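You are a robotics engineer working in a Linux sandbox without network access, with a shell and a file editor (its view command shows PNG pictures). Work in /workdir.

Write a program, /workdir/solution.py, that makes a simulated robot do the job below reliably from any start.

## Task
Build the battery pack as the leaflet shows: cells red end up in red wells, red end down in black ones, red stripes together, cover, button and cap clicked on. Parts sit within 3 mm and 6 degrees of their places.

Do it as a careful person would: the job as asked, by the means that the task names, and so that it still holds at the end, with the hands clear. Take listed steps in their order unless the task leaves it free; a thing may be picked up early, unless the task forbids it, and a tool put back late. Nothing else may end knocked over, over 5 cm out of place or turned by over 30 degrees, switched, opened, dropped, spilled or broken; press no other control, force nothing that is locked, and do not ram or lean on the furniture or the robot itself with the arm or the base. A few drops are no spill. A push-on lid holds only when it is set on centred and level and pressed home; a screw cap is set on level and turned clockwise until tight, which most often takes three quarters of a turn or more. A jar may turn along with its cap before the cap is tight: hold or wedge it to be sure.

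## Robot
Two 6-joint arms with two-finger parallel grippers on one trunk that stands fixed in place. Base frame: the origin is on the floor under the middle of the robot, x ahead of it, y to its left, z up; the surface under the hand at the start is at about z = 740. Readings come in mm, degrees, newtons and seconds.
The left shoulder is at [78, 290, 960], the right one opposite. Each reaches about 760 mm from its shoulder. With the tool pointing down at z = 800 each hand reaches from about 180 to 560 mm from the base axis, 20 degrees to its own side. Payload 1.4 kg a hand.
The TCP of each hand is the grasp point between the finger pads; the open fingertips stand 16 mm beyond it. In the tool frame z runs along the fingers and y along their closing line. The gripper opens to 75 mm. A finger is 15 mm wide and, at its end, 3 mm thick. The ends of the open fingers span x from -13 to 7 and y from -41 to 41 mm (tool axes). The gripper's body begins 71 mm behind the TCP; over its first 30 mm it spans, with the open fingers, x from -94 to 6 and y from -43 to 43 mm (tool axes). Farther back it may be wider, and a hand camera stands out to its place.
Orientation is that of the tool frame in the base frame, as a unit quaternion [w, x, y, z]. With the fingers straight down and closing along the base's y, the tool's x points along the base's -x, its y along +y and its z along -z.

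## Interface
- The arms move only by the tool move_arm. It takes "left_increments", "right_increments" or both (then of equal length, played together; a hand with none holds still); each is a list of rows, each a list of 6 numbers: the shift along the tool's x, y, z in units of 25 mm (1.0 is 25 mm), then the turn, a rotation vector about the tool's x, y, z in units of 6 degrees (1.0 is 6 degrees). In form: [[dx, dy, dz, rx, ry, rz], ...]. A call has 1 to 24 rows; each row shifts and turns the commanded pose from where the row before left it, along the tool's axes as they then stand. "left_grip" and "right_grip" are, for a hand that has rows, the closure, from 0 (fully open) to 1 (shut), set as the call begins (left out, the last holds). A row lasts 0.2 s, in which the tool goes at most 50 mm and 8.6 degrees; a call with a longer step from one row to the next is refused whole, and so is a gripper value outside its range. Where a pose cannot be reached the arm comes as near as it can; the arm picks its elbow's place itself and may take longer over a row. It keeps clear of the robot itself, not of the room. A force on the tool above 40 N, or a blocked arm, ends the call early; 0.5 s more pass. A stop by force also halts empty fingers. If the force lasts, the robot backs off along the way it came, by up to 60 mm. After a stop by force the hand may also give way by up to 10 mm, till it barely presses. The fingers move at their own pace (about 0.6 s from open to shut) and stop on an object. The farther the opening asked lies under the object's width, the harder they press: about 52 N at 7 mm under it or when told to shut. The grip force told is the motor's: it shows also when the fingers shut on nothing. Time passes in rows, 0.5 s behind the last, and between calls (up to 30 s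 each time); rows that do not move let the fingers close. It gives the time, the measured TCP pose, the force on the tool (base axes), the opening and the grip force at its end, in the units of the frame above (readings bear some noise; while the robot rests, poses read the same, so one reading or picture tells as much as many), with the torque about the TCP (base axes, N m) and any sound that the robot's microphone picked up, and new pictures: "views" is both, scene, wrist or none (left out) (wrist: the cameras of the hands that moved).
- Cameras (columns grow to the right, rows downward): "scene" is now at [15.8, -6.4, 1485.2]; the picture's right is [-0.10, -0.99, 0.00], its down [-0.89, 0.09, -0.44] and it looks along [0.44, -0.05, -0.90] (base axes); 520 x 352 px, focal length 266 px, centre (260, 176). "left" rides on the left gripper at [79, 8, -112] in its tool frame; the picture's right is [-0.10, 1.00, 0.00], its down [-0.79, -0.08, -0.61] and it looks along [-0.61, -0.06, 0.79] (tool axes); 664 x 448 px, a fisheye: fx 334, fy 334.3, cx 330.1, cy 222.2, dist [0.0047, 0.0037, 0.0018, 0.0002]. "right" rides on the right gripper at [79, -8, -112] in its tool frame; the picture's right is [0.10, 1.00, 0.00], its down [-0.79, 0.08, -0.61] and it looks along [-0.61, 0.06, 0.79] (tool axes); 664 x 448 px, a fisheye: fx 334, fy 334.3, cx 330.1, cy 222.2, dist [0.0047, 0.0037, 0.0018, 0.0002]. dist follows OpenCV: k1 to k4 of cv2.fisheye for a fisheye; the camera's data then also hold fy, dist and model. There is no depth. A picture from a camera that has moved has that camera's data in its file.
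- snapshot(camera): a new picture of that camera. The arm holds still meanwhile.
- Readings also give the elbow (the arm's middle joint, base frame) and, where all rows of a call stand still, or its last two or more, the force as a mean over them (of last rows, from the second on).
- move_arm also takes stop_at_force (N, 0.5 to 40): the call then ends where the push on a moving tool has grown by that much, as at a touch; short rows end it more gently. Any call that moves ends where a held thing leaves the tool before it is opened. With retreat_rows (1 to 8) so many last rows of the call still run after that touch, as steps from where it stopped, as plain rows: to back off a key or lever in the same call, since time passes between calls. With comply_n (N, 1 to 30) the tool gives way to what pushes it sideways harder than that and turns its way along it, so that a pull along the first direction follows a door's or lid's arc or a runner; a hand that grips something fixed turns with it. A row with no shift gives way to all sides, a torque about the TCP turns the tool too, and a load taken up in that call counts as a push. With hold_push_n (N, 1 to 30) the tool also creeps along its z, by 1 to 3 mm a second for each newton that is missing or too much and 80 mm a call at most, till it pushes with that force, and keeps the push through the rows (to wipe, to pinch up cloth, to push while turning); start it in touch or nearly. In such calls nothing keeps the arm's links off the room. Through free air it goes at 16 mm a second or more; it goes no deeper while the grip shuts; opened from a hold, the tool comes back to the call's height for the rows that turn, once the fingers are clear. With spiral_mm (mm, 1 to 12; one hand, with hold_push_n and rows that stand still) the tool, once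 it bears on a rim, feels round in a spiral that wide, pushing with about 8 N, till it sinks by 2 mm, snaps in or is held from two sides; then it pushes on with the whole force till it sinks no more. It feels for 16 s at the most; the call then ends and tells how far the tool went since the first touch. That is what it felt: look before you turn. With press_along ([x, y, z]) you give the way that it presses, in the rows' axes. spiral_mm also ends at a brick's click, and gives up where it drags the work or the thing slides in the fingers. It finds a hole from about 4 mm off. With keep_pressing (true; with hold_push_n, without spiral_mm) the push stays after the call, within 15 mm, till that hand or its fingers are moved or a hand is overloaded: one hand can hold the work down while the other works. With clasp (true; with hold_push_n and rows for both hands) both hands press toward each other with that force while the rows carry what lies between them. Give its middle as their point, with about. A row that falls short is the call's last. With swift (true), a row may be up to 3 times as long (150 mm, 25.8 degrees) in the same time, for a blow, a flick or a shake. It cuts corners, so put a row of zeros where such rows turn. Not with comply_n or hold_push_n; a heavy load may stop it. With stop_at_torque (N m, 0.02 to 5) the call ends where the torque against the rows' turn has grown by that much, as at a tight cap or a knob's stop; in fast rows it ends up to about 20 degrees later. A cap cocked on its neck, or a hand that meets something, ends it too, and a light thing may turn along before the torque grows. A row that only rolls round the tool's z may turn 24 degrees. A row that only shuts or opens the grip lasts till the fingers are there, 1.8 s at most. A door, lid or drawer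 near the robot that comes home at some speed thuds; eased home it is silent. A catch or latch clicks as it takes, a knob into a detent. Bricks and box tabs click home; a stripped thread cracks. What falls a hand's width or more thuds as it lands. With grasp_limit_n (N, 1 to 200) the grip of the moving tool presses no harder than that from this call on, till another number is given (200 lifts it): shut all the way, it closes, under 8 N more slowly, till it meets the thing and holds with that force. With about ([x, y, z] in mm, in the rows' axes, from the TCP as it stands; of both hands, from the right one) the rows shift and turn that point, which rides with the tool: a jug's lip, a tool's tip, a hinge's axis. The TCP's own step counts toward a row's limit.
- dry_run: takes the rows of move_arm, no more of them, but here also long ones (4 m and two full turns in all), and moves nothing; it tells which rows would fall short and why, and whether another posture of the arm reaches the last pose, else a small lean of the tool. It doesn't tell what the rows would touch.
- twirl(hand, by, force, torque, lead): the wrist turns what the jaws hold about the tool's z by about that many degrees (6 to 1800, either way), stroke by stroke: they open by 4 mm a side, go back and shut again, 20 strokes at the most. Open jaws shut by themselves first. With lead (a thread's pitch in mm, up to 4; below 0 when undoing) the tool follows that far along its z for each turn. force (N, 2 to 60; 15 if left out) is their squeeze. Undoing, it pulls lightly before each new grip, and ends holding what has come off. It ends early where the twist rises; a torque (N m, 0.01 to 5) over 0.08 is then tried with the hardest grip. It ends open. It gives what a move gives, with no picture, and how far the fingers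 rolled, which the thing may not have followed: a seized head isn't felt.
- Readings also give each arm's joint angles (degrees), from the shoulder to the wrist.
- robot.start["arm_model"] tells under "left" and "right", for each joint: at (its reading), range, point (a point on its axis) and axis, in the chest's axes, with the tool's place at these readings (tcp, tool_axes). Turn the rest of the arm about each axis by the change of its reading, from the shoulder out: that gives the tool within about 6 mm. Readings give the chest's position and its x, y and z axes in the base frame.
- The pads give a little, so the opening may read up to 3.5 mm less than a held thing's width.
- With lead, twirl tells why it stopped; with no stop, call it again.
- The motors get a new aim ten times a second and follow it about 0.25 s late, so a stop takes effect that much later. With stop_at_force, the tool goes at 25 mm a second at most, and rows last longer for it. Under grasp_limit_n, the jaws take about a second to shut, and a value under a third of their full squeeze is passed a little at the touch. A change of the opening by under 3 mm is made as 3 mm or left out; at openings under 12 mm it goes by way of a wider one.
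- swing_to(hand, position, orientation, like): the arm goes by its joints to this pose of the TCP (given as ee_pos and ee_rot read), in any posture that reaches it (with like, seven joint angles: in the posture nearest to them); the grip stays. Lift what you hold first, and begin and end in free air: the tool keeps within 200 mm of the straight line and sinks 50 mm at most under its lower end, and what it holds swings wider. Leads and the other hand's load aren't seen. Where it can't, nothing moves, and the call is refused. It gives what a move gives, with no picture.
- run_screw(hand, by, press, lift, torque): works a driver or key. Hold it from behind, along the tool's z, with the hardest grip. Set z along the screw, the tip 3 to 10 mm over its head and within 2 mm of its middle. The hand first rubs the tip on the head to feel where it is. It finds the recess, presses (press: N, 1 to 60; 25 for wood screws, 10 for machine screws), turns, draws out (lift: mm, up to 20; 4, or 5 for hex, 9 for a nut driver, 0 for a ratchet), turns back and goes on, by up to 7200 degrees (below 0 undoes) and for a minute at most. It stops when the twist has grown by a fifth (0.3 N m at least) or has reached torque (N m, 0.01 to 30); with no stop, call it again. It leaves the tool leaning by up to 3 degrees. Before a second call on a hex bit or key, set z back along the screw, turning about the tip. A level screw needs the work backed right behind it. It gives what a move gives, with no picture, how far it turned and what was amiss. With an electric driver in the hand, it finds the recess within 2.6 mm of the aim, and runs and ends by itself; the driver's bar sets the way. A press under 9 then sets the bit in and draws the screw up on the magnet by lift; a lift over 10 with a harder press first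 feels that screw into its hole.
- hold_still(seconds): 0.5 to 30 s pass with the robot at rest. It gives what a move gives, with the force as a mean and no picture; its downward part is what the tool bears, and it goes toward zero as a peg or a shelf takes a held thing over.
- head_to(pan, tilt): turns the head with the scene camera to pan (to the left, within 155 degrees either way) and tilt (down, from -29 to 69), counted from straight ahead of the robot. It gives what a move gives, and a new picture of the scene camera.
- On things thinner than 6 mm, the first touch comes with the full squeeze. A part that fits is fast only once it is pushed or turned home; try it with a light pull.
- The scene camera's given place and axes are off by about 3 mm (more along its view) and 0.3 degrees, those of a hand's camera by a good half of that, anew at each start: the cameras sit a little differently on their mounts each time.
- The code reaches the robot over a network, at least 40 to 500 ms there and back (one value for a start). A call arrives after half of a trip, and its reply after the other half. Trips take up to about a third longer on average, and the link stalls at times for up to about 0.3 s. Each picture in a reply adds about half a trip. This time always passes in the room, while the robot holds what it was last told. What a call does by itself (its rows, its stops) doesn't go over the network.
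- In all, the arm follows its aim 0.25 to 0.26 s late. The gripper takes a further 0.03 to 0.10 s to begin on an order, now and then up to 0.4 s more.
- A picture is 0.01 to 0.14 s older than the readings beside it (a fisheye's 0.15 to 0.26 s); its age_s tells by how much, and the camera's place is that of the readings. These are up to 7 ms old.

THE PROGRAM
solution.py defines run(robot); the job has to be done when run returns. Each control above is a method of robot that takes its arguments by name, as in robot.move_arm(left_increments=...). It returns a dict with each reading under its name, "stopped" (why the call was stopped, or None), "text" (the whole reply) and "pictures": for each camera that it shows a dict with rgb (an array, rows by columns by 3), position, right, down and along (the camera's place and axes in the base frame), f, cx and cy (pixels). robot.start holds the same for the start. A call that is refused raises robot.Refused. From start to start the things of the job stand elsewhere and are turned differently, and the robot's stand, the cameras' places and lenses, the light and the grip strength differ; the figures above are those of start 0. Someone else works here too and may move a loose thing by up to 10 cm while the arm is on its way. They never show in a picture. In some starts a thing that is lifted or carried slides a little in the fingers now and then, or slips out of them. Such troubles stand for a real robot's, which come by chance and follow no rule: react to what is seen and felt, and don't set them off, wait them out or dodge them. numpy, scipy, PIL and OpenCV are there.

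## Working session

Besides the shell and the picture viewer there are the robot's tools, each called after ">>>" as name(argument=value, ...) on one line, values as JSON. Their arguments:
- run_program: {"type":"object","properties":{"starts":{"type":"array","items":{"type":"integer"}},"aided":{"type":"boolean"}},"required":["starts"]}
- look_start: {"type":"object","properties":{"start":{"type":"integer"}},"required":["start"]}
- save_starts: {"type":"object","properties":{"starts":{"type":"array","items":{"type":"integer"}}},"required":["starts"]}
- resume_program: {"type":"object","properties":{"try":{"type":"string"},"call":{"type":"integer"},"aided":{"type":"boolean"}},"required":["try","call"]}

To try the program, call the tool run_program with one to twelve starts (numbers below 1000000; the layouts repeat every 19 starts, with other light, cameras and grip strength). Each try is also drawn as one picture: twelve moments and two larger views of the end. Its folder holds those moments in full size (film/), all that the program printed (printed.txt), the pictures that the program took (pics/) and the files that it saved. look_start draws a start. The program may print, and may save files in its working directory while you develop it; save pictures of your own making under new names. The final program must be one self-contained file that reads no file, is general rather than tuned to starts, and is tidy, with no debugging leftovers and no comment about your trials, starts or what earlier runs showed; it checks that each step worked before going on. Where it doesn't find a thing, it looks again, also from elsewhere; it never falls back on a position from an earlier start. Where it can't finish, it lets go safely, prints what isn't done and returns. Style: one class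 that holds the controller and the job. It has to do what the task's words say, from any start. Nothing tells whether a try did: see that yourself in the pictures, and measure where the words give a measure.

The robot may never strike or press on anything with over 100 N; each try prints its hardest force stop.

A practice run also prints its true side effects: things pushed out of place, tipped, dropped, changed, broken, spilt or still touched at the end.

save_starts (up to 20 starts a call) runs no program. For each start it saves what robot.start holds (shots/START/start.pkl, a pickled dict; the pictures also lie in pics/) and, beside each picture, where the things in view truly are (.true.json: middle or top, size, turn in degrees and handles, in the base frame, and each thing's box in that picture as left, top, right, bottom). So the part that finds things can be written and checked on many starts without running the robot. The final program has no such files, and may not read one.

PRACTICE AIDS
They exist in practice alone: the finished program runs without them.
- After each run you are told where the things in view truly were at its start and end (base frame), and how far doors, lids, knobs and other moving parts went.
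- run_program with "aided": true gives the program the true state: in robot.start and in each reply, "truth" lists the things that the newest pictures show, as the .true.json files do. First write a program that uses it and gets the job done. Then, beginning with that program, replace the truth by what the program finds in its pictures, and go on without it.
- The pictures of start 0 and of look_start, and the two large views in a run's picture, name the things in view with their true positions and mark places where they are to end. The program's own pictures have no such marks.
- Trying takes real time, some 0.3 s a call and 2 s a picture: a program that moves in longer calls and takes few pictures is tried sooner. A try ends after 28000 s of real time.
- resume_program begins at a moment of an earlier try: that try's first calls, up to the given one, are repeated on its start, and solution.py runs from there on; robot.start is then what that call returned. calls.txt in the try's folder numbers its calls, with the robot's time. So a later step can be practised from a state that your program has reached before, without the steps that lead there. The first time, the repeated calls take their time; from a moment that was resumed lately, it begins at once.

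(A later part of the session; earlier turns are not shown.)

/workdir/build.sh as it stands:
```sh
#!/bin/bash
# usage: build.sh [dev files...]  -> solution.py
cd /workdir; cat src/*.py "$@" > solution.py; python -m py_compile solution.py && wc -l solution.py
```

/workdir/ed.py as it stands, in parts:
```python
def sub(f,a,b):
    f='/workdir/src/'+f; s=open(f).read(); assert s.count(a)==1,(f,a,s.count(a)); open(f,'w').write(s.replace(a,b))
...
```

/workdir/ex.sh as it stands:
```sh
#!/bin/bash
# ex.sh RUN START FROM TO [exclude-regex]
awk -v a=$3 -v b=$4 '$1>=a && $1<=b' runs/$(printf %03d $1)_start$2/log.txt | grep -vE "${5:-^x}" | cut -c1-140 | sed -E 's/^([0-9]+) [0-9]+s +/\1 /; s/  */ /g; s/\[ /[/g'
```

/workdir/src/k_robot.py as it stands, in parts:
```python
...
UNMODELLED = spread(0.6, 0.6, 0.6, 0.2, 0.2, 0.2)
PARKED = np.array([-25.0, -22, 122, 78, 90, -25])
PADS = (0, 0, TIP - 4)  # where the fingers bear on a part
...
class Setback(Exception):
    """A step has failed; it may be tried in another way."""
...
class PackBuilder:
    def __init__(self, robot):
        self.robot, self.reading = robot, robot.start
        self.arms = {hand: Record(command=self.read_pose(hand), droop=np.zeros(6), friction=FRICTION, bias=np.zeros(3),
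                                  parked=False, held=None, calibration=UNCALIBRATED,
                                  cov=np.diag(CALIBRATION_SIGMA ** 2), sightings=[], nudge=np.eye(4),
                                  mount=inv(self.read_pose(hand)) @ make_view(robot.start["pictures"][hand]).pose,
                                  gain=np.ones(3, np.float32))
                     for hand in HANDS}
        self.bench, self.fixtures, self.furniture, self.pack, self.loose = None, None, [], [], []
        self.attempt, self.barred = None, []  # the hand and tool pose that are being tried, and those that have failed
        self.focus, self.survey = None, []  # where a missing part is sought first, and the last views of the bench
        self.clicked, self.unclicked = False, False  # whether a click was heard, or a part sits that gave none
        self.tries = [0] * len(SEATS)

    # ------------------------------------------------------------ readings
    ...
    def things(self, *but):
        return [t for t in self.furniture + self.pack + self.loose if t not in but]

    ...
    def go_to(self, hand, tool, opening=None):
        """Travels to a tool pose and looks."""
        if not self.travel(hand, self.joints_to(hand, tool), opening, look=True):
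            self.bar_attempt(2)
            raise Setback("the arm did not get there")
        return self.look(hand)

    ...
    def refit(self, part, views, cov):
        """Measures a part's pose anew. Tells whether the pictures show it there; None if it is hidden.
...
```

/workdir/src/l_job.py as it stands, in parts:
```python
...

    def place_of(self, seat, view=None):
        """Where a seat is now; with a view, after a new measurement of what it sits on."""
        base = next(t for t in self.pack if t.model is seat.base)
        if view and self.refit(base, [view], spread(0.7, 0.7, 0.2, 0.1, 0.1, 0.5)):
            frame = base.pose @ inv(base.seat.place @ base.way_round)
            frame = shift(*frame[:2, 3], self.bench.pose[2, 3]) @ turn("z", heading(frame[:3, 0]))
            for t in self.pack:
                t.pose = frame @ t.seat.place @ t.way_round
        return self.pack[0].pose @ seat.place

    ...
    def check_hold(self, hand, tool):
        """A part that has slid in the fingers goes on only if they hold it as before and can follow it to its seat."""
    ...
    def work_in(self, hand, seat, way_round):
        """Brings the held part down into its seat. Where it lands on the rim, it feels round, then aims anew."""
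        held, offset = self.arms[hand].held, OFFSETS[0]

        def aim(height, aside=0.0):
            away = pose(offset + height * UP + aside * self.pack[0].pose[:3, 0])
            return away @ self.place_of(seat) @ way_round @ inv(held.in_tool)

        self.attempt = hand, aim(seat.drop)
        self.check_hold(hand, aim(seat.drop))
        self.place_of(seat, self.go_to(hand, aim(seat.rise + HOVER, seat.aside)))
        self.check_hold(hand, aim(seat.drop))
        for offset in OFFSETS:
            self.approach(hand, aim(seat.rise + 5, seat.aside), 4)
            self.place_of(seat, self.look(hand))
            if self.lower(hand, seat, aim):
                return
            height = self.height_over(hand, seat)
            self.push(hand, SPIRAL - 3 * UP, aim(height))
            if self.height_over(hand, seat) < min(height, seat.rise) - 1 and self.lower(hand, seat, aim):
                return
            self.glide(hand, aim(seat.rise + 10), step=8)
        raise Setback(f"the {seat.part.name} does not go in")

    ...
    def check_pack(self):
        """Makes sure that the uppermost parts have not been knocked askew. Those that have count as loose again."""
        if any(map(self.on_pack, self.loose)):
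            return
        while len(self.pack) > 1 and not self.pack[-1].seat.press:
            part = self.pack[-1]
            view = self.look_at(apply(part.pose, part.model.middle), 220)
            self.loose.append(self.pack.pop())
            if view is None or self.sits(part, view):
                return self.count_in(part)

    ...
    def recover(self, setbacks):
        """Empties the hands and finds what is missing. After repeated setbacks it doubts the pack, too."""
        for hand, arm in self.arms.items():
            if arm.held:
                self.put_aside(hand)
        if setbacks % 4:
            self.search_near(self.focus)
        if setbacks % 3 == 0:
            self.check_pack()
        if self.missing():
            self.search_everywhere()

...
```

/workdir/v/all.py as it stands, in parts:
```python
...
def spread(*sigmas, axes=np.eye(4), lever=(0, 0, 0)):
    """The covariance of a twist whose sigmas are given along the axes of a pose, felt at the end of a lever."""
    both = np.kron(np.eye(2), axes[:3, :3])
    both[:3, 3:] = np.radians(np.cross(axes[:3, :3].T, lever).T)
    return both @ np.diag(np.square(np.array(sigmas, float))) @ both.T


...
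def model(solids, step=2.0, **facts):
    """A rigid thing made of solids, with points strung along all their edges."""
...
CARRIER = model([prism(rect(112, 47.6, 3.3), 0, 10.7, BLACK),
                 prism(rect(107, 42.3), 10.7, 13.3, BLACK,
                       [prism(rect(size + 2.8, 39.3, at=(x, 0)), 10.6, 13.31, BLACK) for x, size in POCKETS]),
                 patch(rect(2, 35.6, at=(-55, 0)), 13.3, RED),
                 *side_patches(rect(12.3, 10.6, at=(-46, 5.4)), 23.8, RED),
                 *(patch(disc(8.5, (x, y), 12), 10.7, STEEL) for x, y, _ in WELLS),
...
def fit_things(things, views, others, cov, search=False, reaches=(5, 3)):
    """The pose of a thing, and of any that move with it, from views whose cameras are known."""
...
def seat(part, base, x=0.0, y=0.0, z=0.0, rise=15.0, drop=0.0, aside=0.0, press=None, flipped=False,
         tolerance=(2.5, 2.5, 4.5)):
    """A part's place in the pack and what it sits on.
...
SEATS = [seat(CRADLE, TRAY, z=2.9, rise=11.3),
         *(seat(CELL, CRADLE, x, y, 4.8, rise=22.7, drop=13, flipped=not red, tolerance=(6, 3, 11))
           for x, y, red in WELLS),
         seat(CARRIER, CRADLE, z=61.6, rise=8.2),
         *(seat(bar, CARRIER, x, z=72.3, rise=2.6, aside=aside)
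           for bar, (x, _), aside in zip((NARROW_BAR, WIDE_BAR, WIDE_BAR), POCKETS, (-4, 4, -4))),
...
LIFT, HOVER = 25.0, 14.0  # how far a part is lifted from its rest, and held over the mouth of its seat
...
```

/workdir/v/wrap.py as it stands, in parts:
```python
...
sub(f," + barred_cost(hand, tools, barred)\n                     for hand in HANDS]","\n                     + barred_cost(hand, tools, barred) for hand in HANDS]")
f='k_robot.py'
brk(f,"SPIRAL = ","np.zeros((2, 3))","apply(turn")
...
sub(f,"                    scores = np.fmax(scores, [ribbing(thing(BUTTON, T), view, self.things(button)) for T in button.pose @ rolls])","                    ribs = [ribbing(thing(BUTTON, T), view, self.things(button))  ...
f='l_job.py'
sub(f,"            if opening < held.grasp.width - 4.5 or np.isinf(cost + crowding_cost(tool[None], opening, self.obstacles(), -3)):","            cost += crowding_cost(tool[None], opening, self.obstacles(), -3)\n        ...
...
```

```bash
cd /workdir && cat src/c_parts.py && cat dev/knock.py && cat dev/log.py && cat dev/full.py && cat res.sh
```

```text
# ---------------------------------------------------------------- the things on the bench
# A part's frame has its origin in the middle of its foot and x along the pack, with the red end at -x.

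BOARD, TABLE, OAK, PAPER = (215, 195, 150), (118, 93, 68), (186, 146, 95), (225, 218, 200)
SLATE, BLACK, WHITE, WELL, DARK = (80, 85, 92), (57, 57, 56), (232, 228, 208), (122, 108, 104), (20, 20, 20)
RED, GREEN, LACQUER, STRIPE, TEAL = (215, 78, 64), (100, 150, 93), (62, 132, 77), (225, 92, 78), (50, 90, 90)
COPPER, YELLOW, ORANGE, STEEL, LABEL = (155, 88, 44), (215, 175, 45), (238, 128, 50), (175, 175, 175), (200, 175, 115)
TAB = (130, 55, 30)

BOARD_SIZE, BOARD_MIDDLE, BOARD_HEIGHT = (800, 290), (0, -30), 12
RACK_HOLES = [(-240 + 50 * i, -75 + 27 * j) for i in range(-2, 3) for j in (-1, 1)]
PITCH = 21.5
WELLS = [(PITCH * i, PITCH * j / 2, i % 2 == 0) for j in (1, -1) for i in range(2, -3, -1)]  # x, y, whether it is red
PINS = ((-32.2, -21), (52.5, 21))
POCKETS = ((-43, 16.1), (-10.75, 37.5), (32.25, 37.5))  # x of each bus bar, and its length

GROUND = model([prism(rect(1200, 785, at=(60, 162)), -50, -BOARD_HEIGHT, TABLE)], step=1000)
BENCH = model([prism(rect(*BOARD_SIZE, at=BOARD_MIDDLE), -BOARD_HEIGHT, 0, BOARD),
               prism(rect(140.3, 76.1, 10.6), 0, 6.8, OAK, [prism(rect(122, 57.8, 3), 0.2, 6.81, DARK)]),
               prism(rect(236, 88, at=(-240, -75)), 0, 17.8, OAK,
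                     [prism(disc(19.8, at, 12), 0.5, 17.81, (100, 75, 45)) for at in RACK_HOLES])], step=5)
FIXTURES = model([*BENCH.solids[1:], prism(rect(112, 49, at=(165, -115)), 0, 9, OAK)], step=1000)
LEAFLET = model([prism(rect(297, 420, at=(148.5, 0)), -3, 0, PAPER, frame=turn("y", -60))], step=8)
SURROUNDINGS = model([prism(rect(100, 2000, at=(720, 0)), -50, 900, STEEL),  # the walls to the right and behind
                      prism(rect(2000, 100, at=(0, 610)), -50, 900, STEEL),
                      loft(np.c_[disc(216, (542, 138), 10), np.full(10, -12)],  # a heap of cloth
                           np.c_[disc(130, (545, 135), 10), np.full(10, 120)], TEAL)], step=1000)
STAND = model([prism(rect(3000, 3000), -50, -BOARD_HEIGHT - 0.5, STEEL)], step=1000)
FLOORS = (GROUND, BENCH, STAND)
TRUNK = model([prism(rect(400, 860, at=(-40, 0)), 845, 860, BLACK),  # the robot's shelf and arm feet, in the base frame
               *(prism(disc(90, (60, y), 8), 860, 1000, BLACK) for y in (-300, 300))], step=1000)
TRAY = model([prism(rect(119.5, 55.2, 3.8), 0, 14.2, SLATE, [prism(rect(112.1, 47.7, 2), 3.3, 14.21, SLATE)]),
              *side_patches(rect(12.3, 9.4, at=(-49.8, 9.5)), 27.6, RED)])
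CRADLE = model([prism(rect(112.3, 48.1, 4), 0, 24.6, WHITE,
                      [prism(disc(18.3, (x, y)), 3, 24.61, WELL) for x, y, _ in WELLS]),
                *(mark for x, _, red in WELLS[:5]
                  for mark in side_patches(rect(16, 8.5, at=(x, 20.2)), 24.05, RED if red else BLACK))])
CELL = model([prism(disc(18), 0, 58, GREEN), prism(disc(18), 58, 65, RED), patch(disc(7.2, sides=12), 65, STEEL, True),
              patch(disc(14, sides=12), 0, STEEL, True, turn("x", 180))], step=1.3)
CARRIER = model([prism(rect(112, 47.6, 3.3), 0, 10.7, BLACK),
                 prism(rect(107, 42.3), 10.7, 13.3, BLACK,
                       [prism(rect(size + 2.8, 39.3, at=(x, 0)), 10.6, 13.31, BLACK) for x, size in POCKETS]),
                 patch(rect(2, 35.6, at=(-55, 0)), 13.3, RED),
                 *side_patches(rect(12.3, 10.6, at=(-46, 5.4)), 23.8, RED),
                 *(patch(disc(8.5, (x, y), 12), 10.7, STEEL) for x, y, _ in WELLS),
                 *(prism(disc(5.2, (x, s * y), 8), 10.7, 24.7, BLACK) for x, y in PINS for s in (-1, 1)),
                 *(prism(disc(3, at, 6), 24.7, 28.7, BLACK) for at in PINS)])
NARROW_BAR, WIDE_BAR = (model([prism(rect(size, 36.4), 0, 0.6, COPPER, shiny=True),
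                               prism(rect(13.7, 1.2), 0.6, 12.6, TAB, shiny=True)], step=1.3) for size in (16.1, 37.5))
CIRCUIT = model([prism(rect(111.8, 48.9), 0, 1.2, LACQUER,
                       [prism(disc(3.8, at, 10), -0.01, 1.21, DARK) for at in PINS], True),
                 prism(rect(25.3, 25.4, at=(-11, 0)), 1.2, 17.4, BLACK),
                 patch(rect(10.2, 38.3, at=(-48.8, 0)), 1.2, STRIPE),
                 *(patch(rect(20.2, 1.8, at=(-11, y)), 17.4, LABEL) for y in (-9, -3, 3, 9)),
                 *(prism(rect(a, b, at=(x, y)), 1.2, 1.7, BLACK) for a, b, x, y in (
                     (6, 12, -35, 4), (10, 10, 16, 8), (8, 6, 16, -10), (8, 6, 32, -9), (12, 4, 34, 9),
                     (4, 14, 45, 0)))])
COVER = model([prism(rect(120.1, 57, 4), 0, 79, SLATE, [prism(rect(116, 53), -0.01, 79.01, DARK)]),
               prism(rect(120, 56.8), 79, 81, SLATE, [prism(rect(29, 29, at=(-11, 0)), 78.99, 81.01, DARK)]),
               *(prism(rect(77.4, 5.8, at=(-17.1, y)), 81, 85.6, BLACK) for y in (-23, 23)),
               prism(rect(21.6, 30.9, 3, (42.4, 0)), 81, 86, BLACK,
                     [prism(rect(17.1, 24.7, 1, (42.4, 0)), 80.9, 86.01, BLACK)]),
               *side_patches(rect(12.3, 78.2, at=(-50.1, 39.1)), 28.5, RED),
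               *side_patches(rect(62, 15.3, at=(8, 41.6)), 28.5, LABEL)])
CAP = model([prism(rect(34, 34, 3.3), 0, 12.7, YELLOW)], step=1.3)
BUTTON = model([prism(rect(16.1, 23.9, 2.2), 0, 15.5, ORANGE)], step=1.0)
RIB_PITCH = 4.0  # three low ribs run along the button's top

# The hand, in the tool frame. A finger's sections: z, front and back in x, thickness.
FINGER_SECTIONS = ((15.1, 6.2, -5.9, 2.7), (-11.4, 6.1, -25.8, 7.5), (-50.5, 6.2, -48.1, 23.6), (-66, 6.2, -56, 23.6))


def finger(side):
    cuts = [np.array([(front, 0, z), (front, side * thick, z), (back, side * thick, z), (back, 0, z)])
            for z, front, back, thick in FINGER_SECTIONS]
    return model([loft(a, b, BLACK) for a, b in zip(cuts, cuts[1:])], step=1.0)


FINGERS = {side: finger(side) for side in (-1, 1)}
PALM = model([prism(rect(110, 140, at=(-44, 0)), -130, -61, BLACK)], step=100)


def thing(shape, T, **facts):
    return Record(model=shape, pose=T, **facts)


def hand_things(tool, opening):
    return [thing(FINGERS[s], tool @ shift(y=s * opening / 2)) for s in (-1, 1)] + [thing(PALM, tool)]


def run(robot):
    b=_begin(robot,_STATE)
    try:
        part=b.pack.pop(); seat=part.seat; T=part.pose.copy(); b.loose.append(part)
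        p,m=b.plan(seat,Record(pose=b.place_of(seat),rise=seat.rise)); b.take(p,m); h=m.hand
        b.put_aside(h); b.loose.pop()
        part.pose=T; b.pack.append(part); _log('SETB knocked')
        while len(b.pack)<=_UPTO: b.install(SEATS[len(b.pack)-1])
    except Exception: _log(_tb.format_exc()); print(_tb.format_exc()[-600:])
    b.withdraw(); _report(b)


# ======== development harness ========
import pickle as _pk, time as _tm, traceback as _tb, io as _io, glob as _gl, os as _os
np.set_printoptions(suppress=True,precision=1,linewidth=220)
_MODELS={k:v for k,v in list(globals().items()) if isinstance(v,Record) and hasattr(v,'solids')}
_MODELS.update({'F%d'%k:v for k,v in FINGERS.items()}); _MODELS['TRAY_SEAT']=TRAY_SEAT
_MODELS.update({'S%d'%k:v for k,v in enumerate(SEATS)})
_NAME={id(v):k for k,v in _MODELS.items()}
class _P(_pk.Pickler):
    def persistent_id(s,o): return _NAME.get(id(o)) if isinstance(o,Record) else None
    def reducer_override(s,o): return (__import__('types').SimpleNamespace,(),vars(o)) if isinstance(o,Record) else NotImplemented
class _U(_pk.Unpickler):
    def persistent_load(s,k): return _MODELS[k]
    def find_class(s,m,n): return Record if n=='SimpleNamespace' else super().find_class(m,n)
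def _dump(o,f,mode='wb'):
    with open(f,mode) as h: _P(h).dump(o)
class _Robot:
    def __init__(s,r,n=0): s.r,s.n,s.start,s.Refused,s.last,s.truth=r,n,r.start,r.Refused,r.start,{}
    def __getattr__(s,name):
        def f(**k):
            out=getattr(s.r,name)(**k); s.n+=1
            if 'clock' in out: s.last=out
            if out.get('stopped'): _log('STOPPED',name,out['stopped'],'|',repr(out['text'][:200]))
            if 'out of reach' in out.get('text',''): _log('STOP SHORT',[l for l in out['text'].split(chr(10)) if 'out of reach' in l])
            if out.get('heard'): _log('SOUND',out['heard'])
            if 'truth' in out: s.truth=out['truth']
            return out
        return f
_LOG=None; _R=None
def _log(*a):
    print('%d %.0fs'%(_R.n,_R.last['clock']),*a,file=_LOG,flush=True)
def _instrument(b):
    G=globals(); fits=[]; last=[None]; pres=[np.nan]
    def wrap(name,after=None,before=None):
        if not hasattr(b,name): return
        f=getattr(b,name)
        def g(*a,**k):
            c=before(*a,**k) if before else None
            r=f(*a,**k)
            if after: after(r,c,*a,**k)
            return r
        setattr(b,name,g)
    def spy(name,then):
        f=G[name]
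        def g(*a,**k):
            r=f(*a,**k); then(r,*a); return r
        G[name]=g
    spy('find_camera',lambda r,*a:fits.append(r)); spy('fit_things',lambda r,*a:last.__setitem__(0,r)); spy('presence',lambda r,*a:pres.__setitem__(0,r))
    def said(s,*a): Exception.__init__(s,*a); _log('SETBACK',*a)
    Setback.__init__=said; Stuck.__init__=said
    def snap(view,tag,things):
        _dump(dict(n=view.n,hand=view.hand,tag=tag,view=Record(**{**vars(view),'rgb':int(view.rgb[::7,::7].sum())}),things=[thing(t.model,t.pose) for t in things],truth=_R.truth),'looks.pkl','ab')
    def look_after(v,c,hand):
        v.n,v.hand=_R.n,hand; arm=b.arms[hand]; f=fits[-1]; msg=''
        if arm.held: msg='held %.2f %s%s'%(last[0].support,twist_between(inv(arm.held.grasp.held),arm.held.in_tool),' SLID' if arm.held.gripped is arm.held.in_tool else '')
        _log('  look',hand[0],'%.2f/%d'%(f.support,f.count),'jump',twist_between(c[0],b.tool(hand))[:3],msg); snap(v,'look',b.things())
    look=b.look
    def guarded(hand):
        pic=b.reading['pictures'].get(hand); T=b.tool(hand); held=b.arms[hand].held
        try: return look(hand)
        except Setback:
            if pic:
                v=make_view(pic,T@b.arms[hand].mount); v.n,v.hand,v.blockers,v.gain=_R.n,hand,hand_things(T,b.opening(hand))+[thing(held.model,T@held.in_tool)],b.arms[hand].gain; snap(v,'lost',b.things())
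            raise
    b.look=guarded
    wrap('look',look_after,lambda hand:(b.tool(hand),_tm.process_time()))
    def refit_after(r,c,part,views,cov,*a):
        view=views[-1]
        _log('  refit',_NAME[id(part.model)],'%.2f/%d/%.2f'%(last[0].support,last[0].count,pres[0]),twist_between(c@pose(part.model.middle),last[0].pose@pose(part.model.middle)),'' if r else 'NOT SHOWN')
        snap(view,'refit',b.things(part)+[thing(part.model,last[0].pose)])
    wrap('refit',refit_after,lambda part,*a:part.pose)
    def force(hand): return np.array(b.reading[hand+'_ft_force']).round().astype(int)
    wrap('glide',lambda r,c,hand,*tools,**k:_log('  glide miss',twist_between(tools[-1],b.tool(hand))[:3],'F',force(hand)))
    wrap('push',lambda r,c,hand,f,*a,**k:_log('  push %.0f N moved'%length(f).max(),twist_between(c,b.tool(hand)),'F',force(hand)) if length(f).max()>0 else None,lambda hand,*a,**k:b.tool(hand))
    def lower_after(r,c,hand,seat,*a):
        T=b.tool(hand)@b.arms[hand].held.in_tool; _log(' lower',r,'height %.1f'%b.height_over(hand,seat),'off',apply(inv(b.pack[0].pose),apply(T,seat.part.middle))[:2]-apply(seat.place,seat.part.middle)[:2])
    wrap('lower',lower_after)
    def play_after(r,c,commands,*a,**k):
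        for h,q in commands.items(): _dump(dict(n=_R.n,hand=h,q0=c[h],rows=q,q1=b.joints(h),held=b.arms[h].held is not None),'plays.pkl','ab')
    wrap('play',play_after,lambda commands,*a,**k:{h:b.joints(h) for h in commands})
    wrap('set_jaws',lambda r,c,hand,o:_log('  jaws %.1f -> %.1f, %.0f N'%(o,b.reading[hand+'_width'],b.reading[hand+'_finger_force'])))
    wrap('travel',lambda r,c,hand,*a,**k:_log('  TRAVEL FAILED',hand) if not r else None)
    wrap('take',None,lambda part,m:_log('TAKE',part.model.name,m.hand,'grasp',part.model.grasps.index(m.grasp),'w',m.grasp.width,'skew',m.skew,'seats',m.seats,'cost %.1f'%m.cost,apply(inv(b.bench.pose),part.pose[:3,3])))
    wrap('set_down',None,lambda hand,left:_log('SET DOWN',apply(inv(b.bench.pose),left[:3,3]),left[2,:3]))
    spy('ribbing',lambda r,*a:_log('   ribs %.1f'%r) if r==r else None)
    wrap('find_top',lambda r,c,part:_log('TOP',part.pose[:3,2]))
    wrap('check_pack',lambda r,c:_log('SETB checked pack',c,'->',len(b.pack)),lambda:len(b.pack))
    wrap('press_on',None,lambda part:_log('PRESS ON'))
    def sits_after(r,c,part,view):
        m=pose(part.model.middle); _log(' sits',r,twist_between(b.place_of(part.seat)@part.way_round@m,part.pose@m),'pack',np.array([presence(t,view,b.things(t)) for t in b.pack])*100//1)
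    wrap('sits',sits_after)
    wrap('insert',None,lambda seat,m:_log('INSERT',SEATS.index(seat)))
    wrap('search',lambda r,c,*a:_log('search: missing',[m.name for m in b.missing()],'cpu %.0f'%(_tm.process_time()-c)),lambda *a:_tm.process_time())
    def save(seat):
        _dump(dict(n=_R.n,**{k:v for k,v in vars(b).items() if not callable(v) and k not in ('robot','reading','survey')}),'state%d.pkl'%SEATS.index(seat))
        _log('== seat',SEATS.index(seat),seat.part.name)
    wrap('install',None,save); install=b.install
    def traced(seat):
        try: install(seat)
        except Stuck: raise
        except Exception: _log('Error',_tb.format_exc()); raise
    b.install=traced
def _begin(robot,state=None):
    global _LOG,_R
    _LOG=open('log.txt','w'); S=_U(open(state,'rb')).load() if state else None
    _R=_Robot(robot,S.pop('n') if S else 0)
    if S:
        b=PackBuilder.__new__(PackBuilder); b.robot,b.reading=_R,robot.start; b.survey=[]; b.tries=[0]*len(SEATS); vars(b).update(S); b.unclicked=bool(b.unclicked); [vars(a).setdefault('bias',np.zeros(3)) for a in b.arms.values()]
    else: b=PackBuilder(_R)
    _instrument(b); return b
def _report(b):
    _log('END with',len(b.pack)-1,'parts, cpu %.0f'%_tm.process_time()); print('END with',len(b.pack)-1)
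def run(robot):
    b=_begin(robot)
    try: b.build()
    except Exception: _log(_tb.format_exc()); print(_tb.format_exc()[-600:])
    _report(b)
#!/bin/bash
# res.sh RUN_START SEAT UPTO [extra dev files] : builds a resuming solution, prints the call number
cd /workdir; d=$(python -c "from rv import *; print(rundir('$1'))"); n=$(python -c "from rv import *; print(state('$1',$2)['n'])")
echo "_STATE='$d/state$2.pkl'; _UPTO=$3" > v/args.py; shift 3
./build.sh dev/log.py v/args.py dev/res.py "$@"; echo $d call $n; sed -n "$((n-1)),$((n+2))p" $d/calls.txt | cut -c1-100
```

```bash
cd /workdir && ls runs | tail -5; grep -h "refit CARRIER" runs/033*/log.txt | cut -c1-90 | head -20; echo; echo "askew:"; grep -h "refit CARRIER" runs/031_start124/log.txt | awk '{print $1,$5,$NF}' | tr '\n' ';' | cut -c1-1500; echo; echo "normal lows:"; for d in runs/029_* runs/031_* runs/026_*; do case $d in *124|*96) continue;; esac; grep -h "refit CARRIER" $d/log.txt | awk -v d=$d '{split($5,a,"/"); if (a[1]<0.5 || a[3]<0.5) print d,$1,$5}'; done | head -60
```

```text
031_start128
031_start129
031_start131
032_start117
033_start117
170 482s   refit CARRIER 0.83/499/0.98 [-0.7  0.   0.3  0.2 -0.2  0.2] 
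171 485s   refit CARRIER 0.80/526/0.95 [-0.   0.1 -0.3 -0.1 -0.1 -0. ] 
179 502s   refit CARRIER 0.86/505/0.99 [ 0.6 -0.4  1.   0.2 -0.4  0.5] 
185 518s   refit CARRIER 0.27/326/0.12 [-0.1 -0.4 -0.  -0.   0.  -0.2] NOT SHOWN
186 520s   refit CARRIER 0.21/337/0.18 [-1.8 -0.1 -0.2  0.   0.  -0.5] NOT SHOWN
190 528s   refit CARRIER 0.25/401/0.18 [ 0.9 -3.6 -0.1 -0.   0.   0.4] NOT SHOWN
192 537s   refit CARRIER 0.11/613/0.03 [-1.7 -0.6 -0.  -0.   0.   0.2] NOT SHOWN
198 554s   refit CARRIER 0.18/245/0.09 [-0.8  0.8 -0.1  0.   0.   0.1] NOT SHOWN
199 557s   refit CARRIER 0.20/233/0.14 [-0.5  0.1 -0.  -0.  -0.  -0.1] NOT SHOWN
203 565s   refit CARRIER 0.26/343/0.17 [-0.3 -0.3 -0.  -0.  -0.  -0.2] NOT SHOWN
204 569s   refit CARRIER 0.10/612/0.04 [ 2.  -0.1  0.   0.   0.  -0.9] NOT SHOWN
210 586s   refit CARRIER 0.25/209/0.23 [-0.  -0.4 -0.3 -0.1 -0.  -0.4] NOT SHOWN
211 589s   refit CARRIER 0.23/216/0.26 [-0.6 -0.3 -0.   0.  -0.  -0.1] NOT SHOWN
215 597s   refit CARRIER 0.24/351/0.20 [ 0.6 -0.7  0.  -0.   0.   0.1] NOT SHOWN
216 602s   refit CARRIER 0.15/582/0.14 [-2.6 -1.1 -0.1 -0.   0.   0. ] NOT SHOWN
224 627s   refit CARRIER 0.19/375/0.18 [-1.9 -0.1 -0.1 -0.   0.  -0.2] NOT SHOWN
225 629s   refit CARRIER 0.23/391/0.15 [-0.4  1.1 -0.1  0.  -0.   0.4] NOT SHOWN
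229 638s   refit CARRIER 0.25/473/0.15 [-0.7  0.8 -0.   0.  -0.   0.2] NOT SHOWN
230 643s   refit CARRIER 0.17/681/0.10 [ 1.9 -1.  -0.  -0.   0.  -0.5] NOT SHOWN
236 660s   refit CARRIER 0.16/405/0.12 [-2.  -1.5 -0.2 -0.1 -0.  -0.3] NOT SHOWN

askew:
156 0.76/479/0.99 0.4];157 0.76/499/0.99 -0.1];167 0.82/494/0.97 -0.4];174 0.82/346/0.84 0.2];175 0.83/330/0.86 0.5];179 0.83/345/0.86 -0.3];184 0.19/467/0.82 SHOWN;188 0.62/318/0.95 ];192 0.22/445/0.63 SHOWN;196 0.15/400/0.53 SHOWN;200 0.19/476/0.52 SHOWN;205 0.16/473/0.50 SHOWN;

normal lows:
runs/029_start102 237 0.34/127/0.43
runs/029_start104 188 0.65/174/0.49
runs/029_start107 209 0.42/336/0.69
runs/029_start109 216 0.40/211/0.74
runs/029_start97 150 0.00/0/nan
runs/031_start115 178 0.09/671/0.07
runs/031_start120 230 0.48/136/0.75
runs/031_start122 206 0.49/330/0.84
runs/031_start128 216 0.45/171/0.77
runs/026_start59 160 0.00/0/nan
runs/026_start59 266 0.39/197/0.53
runs/026_start60 206 0.49/367/0.69
runs/026_start60 217 0.48/155/nan
runs/026_start62 241 0.47/140/0.75
runs/026_start63 245 0.48/136/0.81
runs/026_start66 209 0.56/168/0.44
runs/026_start66 216 0.47/266/0.75
runs/026_start66 242 0.44/363/0.93
```

```bash
cd /workdir && sed -n 1,80p src/h_plan.py && cat ed.py
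```

```text
# ---------------------------------------------------------------- ways to hold the parts

TIP = FINGER_SECTIONS[0][0]
FRONT_CORNER = shift(-FINGER_SECTIONS[0][1], 0, -TIP)  # the tool, seen from the fingertips' corner on the camera's side
LEANS = range(-45, 46, 15)
BACK_OFF = 50  # the fingers come and go in a straight line from this far back
THIN, SKEWS = 3, np.array([0, 16, -16, 32, -32])  # the jaws may meet a thin wall askew: it turns as they shut


def grip(T, width, cost, gap):
    """A grasp; held is the tool's pose in the part. One that rests with `up` on top is met otherwise, and rocks."""
    return Record(held=T, met=T, rocked=T, up=np.zeros(3), width=width, opening=min(width + gap, 75), cost=cost)


def pinches(site, width, bite, leans=LEANS, cost=0.0, gap=14):
    """Grasps that close along the site's y and come down its z, or lean; the tips end `bite` below the site."""
    grasps = []
    for lean in leans:
        beyond = (bite - 6 * abs(np.sin(np.radians(lean)))) / np.cos(np.radians(lean)) if abs(lean) < 40 else bite - 2.5
        grasps += [grip(site @ turn("y", lean) @ POINTING_DOWN @ turn("z", flip) @ shift(z=beyond - TIP),
                        width, cost + (lean / 30) ** 2, gap) for flip in (0, 180)]
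    return grasps


def all_round(middle, long, width, high, bite, cost=1.0):
    """Grasps across the width of a box, at its sides and its corners."""
    grasps = []
    for quarter, (a, b) in enumerate([(long, high), (high, long)] * 2):
        x, z, side = max(a / 2 - bite, 0), max(b / 2 - bite, 0), middle @ turn("y", 90 * quarter)
        grasps += pinches(side @ shift(z=z), width, bite, (-30, 0, 30), cost)
        grasps += pinches(side @ shift(x, 0, z) @ turn("y", 45), width, bite / 1.4, (-10, 0, 10), cost + 1)
    return grasps


def all_ways(middle, size, bite):
    """Grasps of a box across each of its widths that the jaws can span."""
    axes = ((turn("z", 90), (1, 0, 2)), (np.eye(4), (0, 1, 2)), (turn("x", 90), (0, 2, 1)))
    return [grasp for frame, order in axes if size[order[1]] < 62
            for grasp in all_round(middle @ frame, *np.take(size, order), bite)]


def edge_pinches(long, width, thick, cost, frame=np.eye(4)):
    """Grasps of a plate that lies upside down: across its width, from its middle to either end."""
    ends = [frame @ turn("z", side) @ shift(long / 2 - inset, 0, thick / 2) @ turn("y", 180 - lean) for side in (0, 180)
            for lean, inset in ((0, long / 2), (15, long / 3), (15, 7), (35, 6), (52, 5), (68, 5), (85, 6))]
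    return [grasp for end in ends for grasp in pinches(end, width, 3, (0,), cost)]


def rocking_pinches(rim, width, bite, leans, heel, cost):
    """Slanting pinches of a level wall at its rim. As the jaws shut, the part rocks up on its heel."""
    grasps = []
    for slant in (15, 30):
        span = (width + bite * np.sin(np.radians(slant))) / np.cos(np.radians(slant))
        for grasp in pinches(rim @ shift(z=-bite / 2), width, bite / 2, leans, cost + slant / 30, span - width + 11):
            local, grasp.up = inv(rim) @ grasp.held @ shift(3.5), rim[:3, 1]
            grasp.met = rim @ shift(y=-width / 2) @ turn("x", -slant) @ shift(y=span / 2) @ local
            grasp.held = rim @ local @ shift(z=0.1 * slant)
            grasp.rocked = rim @ pose(heel) @ turn("x", -slant) @ inv(rim @ pose(heel)) @ grasp.held
            grasps += [grasp] * int(local[2, 0] < 0.01)
    return grasps


def lying_cover_grasps():
    """On its side the cover is too wide for the jaws. They take a wall at the open end, or the window's rim."""
    grasps = []
    for side in (np.eye(4), turn("z", 180)):
        ends = [(x, 2, 26, 1, *spot) for x in (59, -59) for spot in ((20, -14, 11.7), (30, -5, 15), (45, 5, 18))]
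        ends += [(-42.75 * side[0, 0], 34.5, 16, -1, *spot) for spot in ((25, -7, 75.5), (35, -5, 70.5), (45, 0, 68))]
        for x, width, gap, inward, lean, y, z in ends:
            corner = side @ shift(x, y, z) @ turn("x", 90 - inward * lean) @ turn("z", 90 * inward)
            grasps.append(grip(corner @ FRONT_CORNER, width, 1.5, gap))
        window, open_end = side @ shift(-11 * side[0, 0], 21.5, 81), side @ shift(0, 27.5, 0) @ turn("y", 180)
        grasps += rocking_pinches(window, 14, 8, (-30, -15, 0, 15, 30), (0, -50, -81), 1)
        grasps += rocking_pinches(open_end, 2, 14, (-40, -20, 0, 20, 40), (0, -56, -81), 2)
    return grasps


def well_pinches():
    """Grasps of the cradle with one finger in a well, as deep as it fits, and the other outside an end or a side."""
    grasps, in_well = [], shift(0, 12, 21)
def sub(f,a,b):
    f='/workdir/src/'+f; s=open(f).read(); assert s.count(a)==1,(f,a,s.count(a)); open(f,'w').write(s.replace(a,b))
def cut(f,a,b,new):
    f='/workdir/src/'+f; s=open(f).read(); i=s.index(a); j=s.index(b,i+1) if b else len(s); open(f,'w').write(s[:i]+new+s[j:])
```

```bash
cd /workdir && ./ex.sh 031 115 170 186 'glide|jaws' | cut -c1-150; grep -n "SEATS = " -A16 src/h_plan.py
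```

```text
153:SEATS = [seat(CRADLE, TRAY, z=2.9, rise=11.3),
154-         *(seat(CELL, CRADLE, x, y, 4.8, rise=22.7, drop=13, flipped=not red, tolerance=(6, 3, 11))
155-           for x, y, red in WELLS),
156-         seat(CARRIER, CRADLE, z=61.6, rise=8.2),
157-         *(seat(bar, CARRIER, x, z=72.3, rise=2.6, aside=aside)
158-           for bar, (x, _), aside in zip((NARROW_BAR, WIDE_BAR, WIDE_BAR), POCKETS, (-4, 4, -4))),
159-         seat(CIRCUIT, CARRIER, z=86.3, rise=4),
160-         seat(COVER, TRAY, z=15.2, rise=76, press=(14, 0, 81)),
161-         seat(BUTTON, COVER, 42.4, z=97.2, rise=5, press=(0, 0, 15.5)),
162-         seat(CAP, COVER, -11, z=96.7, rise=10, press=(0, 0, 12.7))]
163-
164-
165-# ---------------------------------------------------------------- choosing hands, grasps and stops
166-
167-STOP_COST, TIP_COST = 7.0, 25.0
168-SNUG = 8.0  # how far the jaws open beyond a part where room is scarce
169-LIFT, HOVER = 25.0, 14.0  # how far a part is lifted from its rest, and held over the mouth of its seatawk: fatal: cannot open file `runs/025_start115/log.txt' for reading: No such file or directory
```

```bash
cd /workdir && cat ex.sh; awk '$1>=168 && $1<=190' runs/031_start115/log.txt | grep -v -E 'glide|jaws' | cut -c1-140
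```

```text
#!/bin/bash
# ex.sh RUN START FROM TO [exclude-regex]
awk -v a=$3 -v b=$4 '$1>=a && $1<=b' runs/$(printf %03d $1)_start$2/log.txt | grep -vE "${5:-^x}" | cut -c1-140 | sed -E 's/^([0-9]+) [0-9]+s +/\1 /; s/  */ /g; s/\[ /[/g'
170 476s   look l 0.71/677 jump [0.3 1.4 0.2] held 0.71 [-0.1  0.5  1.5 -0.3 -0.5  0.3]
170 476s INSERT 10
171 481s   look l 0.74/671 jump [ 0.1 -0.4 -0.3] held 0.73 [-0.3  0.4  2.1 -0.2 -0.8  0.2]
171 481s   refit CRADLE 0.76/217/0.93 [-0.3  0.   0.1  0.  -0.   0.2] 
172 483s   look l 0.71/646 jump [-0.2 -0.2  0.1] held 0.70 [ 1.1  0.4  0.7 -0.2  0.3  0.2]
172 483s   refit CRADLE 0.77/206/0.95 [-0.3 -0.   0.2 -0.  -0.   0.1] 
173 486s   look l 0.71/569 jump [-0.2 -0.3 -0.2] held 0.56 [ 1.7  0.2  0.1 -0.1  0.6  0.1]
173 486s  lower True height 9.2 off [-0.3 -1.6]
176 491s   look l 0.76/749 jump [-0.9 -0.8  0.1] 
176 491s   refit CRADLE 0.85/202/0.98 [-0.  -0.2  0.1  0.  -0.  -0.2] 
176 491s   refit CELL 0.85/120/0.94 [-0.6 -0.3  0.  -1.3  0.1 -0.2] 
176 491s  sits True [-0.7 -0.1  0.  -1.3  0.1 -0. ] pack [82. 98. 81. 76. 78. 68. 92. 90. 94. 89. 97.]
176 491s == seat 11 contact carrier
176 491s TAKE contact carrier right grasp 150 w 5.2 skew 0 seats True cost 6.9 [252.9  80.2   0.1]
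178 500s   look r 0.91/42 jump [-0.1  0.6 -0.1] 
178 500s   refit CARRIER 0.09/671/0.07 [-0.8 -0.2  0.2  0.3  0.6 -5.9] NOT SHOWN
178 500s SETBACK the contact carrier is not where it was
179 505s   look r 0.83/893 jump [-0.6  1.   0.4] 
180 508s   look r 0.75/835 jump [ 0.9 -0.1 -0.3] 
180 508s search: missing [] cpu 32
180 508s TAKE contact carrier right grasp 150 w 5.2 skew 0 seats True cost 6.5 [209.6  42.6   0.5]
181 541s   look r 0.85/135 jump [-0.8 -0.1 -0. ] 
181 541s   refit CARRIER 0.88/652/0.95 [ 0.2 -0.1 -0.3  0.  -0.3 -0.1] 
182 543s   look r 0.90/56 jump [-0.  -0.1 -0.4] 
182 543s   refit CARRIER 0.88/623/0.94 [-0.  -0.  -0.1  0.   0.  -0. ] 
185 549s   look r 0.93/57 jump [-0.5  0.3  0.4] held 0.77 [-1.   0.1 -0.1 -0.1 -0.1  0. ]
185 549s INSERT 11
186 554s   look r 0.70/446 jump [-0.5 -1.1  0.5] held 0.81 [-1.2  0.1 -0.3 -0.1 -0.2  0.1]
186 554s   refit CRADLE 0.88/178/0.84 [-0.1 -0.3  0.1  0.  -0.   0. ] 
187 557s   look r 0.78/316 jump [-0.3 -0.1 -0.6] held 0.84 [-1.2  0.2 -0.3 -0.1 -0.3  0.1]
187 557s   refit CRADLE 0.88/181/0.87 [-0.1 -0.2 -0.1  0.  -0.1 -0.1] 
188 560s   look r 0.46/629 jump [0.3 0.3 0.1] held 0.86 [-1.3  0.2 -0.3 -0.1 -0.3  0.1]
188 560s  lower True height -1.0 off [0. 1.]
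```

```bash
cd /workdir && python - <<'EOF'
from ed import *
sub('l_job.py','''    def place_of(self, seat, view=None):
        """Where a seat is now; with a view, after a new measurement of what it sits on."""
        base = next(t for t in self.pack if t.model is seat.base)
        if view and self.refit(base, [view], spread(0.7, 0.7, 0.2, 0.1, 0.1, 0.5)):
''','''    def base_of(self, seat):
        return next(t for t in self.pack if t.model is seat.base)

    def check_base(self, seat, view):
        """The carrier has nothing round it to hold it on the pack. Nothing is set on it once it has been knocked."""
        base = self.base_of(seat)
        if base.model is CARRIER:
            fit = fit_things([base], [view], self.things(base), SEATED, True, (4, 3, 2))
            if fit.count > 150 and fit.support < 0.3:
                self.upset, self.attempt = True, None
                raise Setback(f"the {base.model.name} has left its place")

    def place_of(self, seat, view=None):
        """Where a seat is now; with a view, after a new measurement of what it sits on."""
        base = self.base_of(seat)
        if view and self.refit(base, [view], SEATED):
''')
sub('l_job.py','''        self.place_of(seat, self.go_to(hand, aim(seat.rise + HOVER, seat.aside)))
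        self.check_hold(hand, aim(seat.drop))
''','''        view = self.go_to(hand, aim(seat.rise + HOVER, seat.aside))
        self.check_base(seat, view)
        self.place_of(seat, view)
        self.check_hold(hand, aim(seat.drop))
''')
sub('l_job.py','''        if any(map(self.on_pack, self.loose)):
            return
''','''        self.upset = False
        if any(map(self.on_pack, self.loose)):
            return
''')
sub('l_job.py','''        if setbacks % 3 == 0:
''','''        if self.upset or setbacks % 3 == 0:
''')
sub('k_robot.py','''        self.tries = [0] * len(SEATS)
''','''        self.upset, self.tries = False, [0] * len(SEATS)  # whether the pack seems knocked, and the tries for each seat
''')
sub('k_robot.py','''PARKED = np.array(''','''SEATED = spread(0.7, 0.7, 0.2, 0.1, 0.1, 0.5)  # how much a part of the pack may have shifted since it was last seen
PARKED = np.array(''')
EOF
sed -i 's/b.survey=\[\]; b.tries/b.survey=[]; b.upset=False; b.tries/' dev/log.py
awk 'length>120' src/*.py; ./res.sh 31_117 12 14 v/off.py dev/knock.py; cat v/off.py
```

```text
2279 solution.py
/workdir/runs/031_start117 call 168
167 473.1 s move_arm
168 475.4 s move_arm
169 482.8 s move_arm
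170 484.7 s move_arm
_OFF=(9,5,0)
```

>>> resume_program(try="031_start117", call=168, aided=true)

```text
start 117: the program ran to its end; ended at 716 s after 77 calls; force stops 0; side effects: none; picture: runs/034_start117/film.png
truly, at the start (base frame, mm): cell cradle middle [509.0, 109.0, 764.0], turned -17.0 degrees; lithium cell middle [334.0, 134.0, 784.0], turned -90.0 degrees; lithium cell middle [388.0, 134.0, 784.0], turned -90.0 degrees; lithium cell middle [334.0, 184.0, 784.0], turned -90.0 degrees; lithium cell middle [449.0, 202.0, 784.0], turned 136.0 degrees; lithium cell middle [334.0, 234.0, 784.0], turned -90.0 degrees; lithium cell middle [388.0, 234.0, 784.0], turned -90.0 degrees; lithium cell middle [334.0, 284.0, 784.0], turned -90.0 degrees; lithium cell middle [388.0, 284.0, 784.0], turned -90.0 degrees; lithium cell middle [329.0, 362.0, 784.0], turned 84.0 degrees; lithium cell middle [388.0, 334.0, 784.0], turned -90.0 degrees; contact carrier middle [515.0, -218.0, 767.0], turned -13.0 degrees; narrow bus bar middle [480.0, -137.0, 759.0], turned 127.0 degrees; wide bus bar middle [313.0, -331.0, 759.0], turned -74.0 degrees; wide bus bar middle [479.0, -396.0, 759.0], turned 20.0 degrees; circuit board middle [321.0, -171.0, 770.0], turned -90.0 degrees
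truly, at the end (base frame, mm): cell cradle middle [435.0, -5.0, 767.0], turned -90.0 degrees; lithium cell middle [446.0, -48.0, 789.0], turned -105.0 degrees; lithium cell middle [425.0, 17.0, 789.0], turned -112.0 degrees; lithium cell middle [446.0, 17.0, 789.0], turned -154.0 degrees; lithium cell middle [446.0, -5.0, 789.0], turned 56.0 degrees; lithium cell middle [425.0, -48.0, 789.0], turned -77.0 degrees; lithium cell middle [425.0, 38.0, 789.0], turned -116.0 degrees; lithium cell middle [446.0, -27.0, 789.0], turned -162.0 degrees; lithium cell middle [425.0, -5.0, 789.0], turned -125.0 degrees; lithium cell middle [446.0, 38.0, 789.0], turned -20.0 degrees; lithium cell middle [425.0, -26.0, 789.0], turned -134.0 degrees; contact carrier middle [436.0, -5.0, 828.0], turned -90.0 degrees; narrow bus bar middle [437.0, 38.0, 831.0], turned 90.0 degrees; wide bus bar middle [437.0, 6.0, 831.0], turned 90.0 degrees; wide bus bar middle [479.0, -396.0, 759.0], turned 20.0 degrees; circuit board middle [321.0, -171.0, 770.0], turned -90.0 degrees
END with 14
```

```bash
cd /workdir && grep -E "SETB|TAKE|INSERT|sits|search|SET DOWN|== seat" runs/034_start117/log.txt | cut -c1-130; cp -r src src_v8; ./build.sh
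```

```text
168 475s TAKE contact carrier right grasp 9 w 47.6 skew 0 seats True cost 2.8 [ 0.3 -0.5 61.6]
174 492s SET DOWN [ -34.3 -121.3    0. ] [0. 0. 1.]
179 502s SETB knocked
179 502s == seat 12 narrow bus bar
179 502s TAKE narrow bus bar right grasp 9 w 1.2 skew 0 seats True cost 7.6 [131.2  43.8   0.7]
184 515s INSERT 12
185 519s SETBACK the contact carrier has left its place
185 519s SET DOWN [294.9 -32.1   0. ] [0. 0. 1.]
192 540s  sits False [ 0.3 -0.8  0.   0.   0.  -0.3] pack [nan 79. 80. 82. 82. 76. 79. 93. 97. 91. 86. 91.]
193 544s  sits True [ 0.7 -0.  -1.3 -0.5 -0.8 -0.2] pack [nan 75. 76. 73. 78. 74. 74. 96. 98. 93. 94.]
193 544s SETB checked pack 13 -> 12
209 594s search: missing [] cpu 69
209 594s == seat 11 contact carrier
209 594s TAKE contact carrier right grasp 9 w 47.6 skew 0 seats True cost 1.8 [ -36.5 -122.6    0.3]
214 635s INSERT 11
220 648s  sits True [ 0.1 -0.2  0.4  0.1 -0.4  0. ] pack [ nan  77. 100.  nan  nan  nan  nan  93.  nan  nan  nan  nan]
220 648s == seat 12 narrow bus bar
220 648s TAKE narrow bus bar right grasp 9 w 1.2 skew 0 seats True cost 6.4 [294.3 -33.3   0.3]
225 662s INSERT 12
231 677s  sits True [ 0.9  0.8 -0.4  0.5 -0.4 -0.2] pack [nan nan nan nan nan nan nan nan nan nan nan nan 91.]
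231 677s == seat 13 wide bus bar
231 677s TAKE wide bus bar right grasp 4 w 1.2 skew 0 seats True cost 6.5 [ 325.2 -123.3    0.9]
237 693s INSERT 13
244 711s  sits True [ 0.7  1.3 -1.3  0.9 -0.3 -0.1] pack [nan nan 91. nan nan nan nan 93. nan nan nan nan 67. 99.]
2145 solution.py
```

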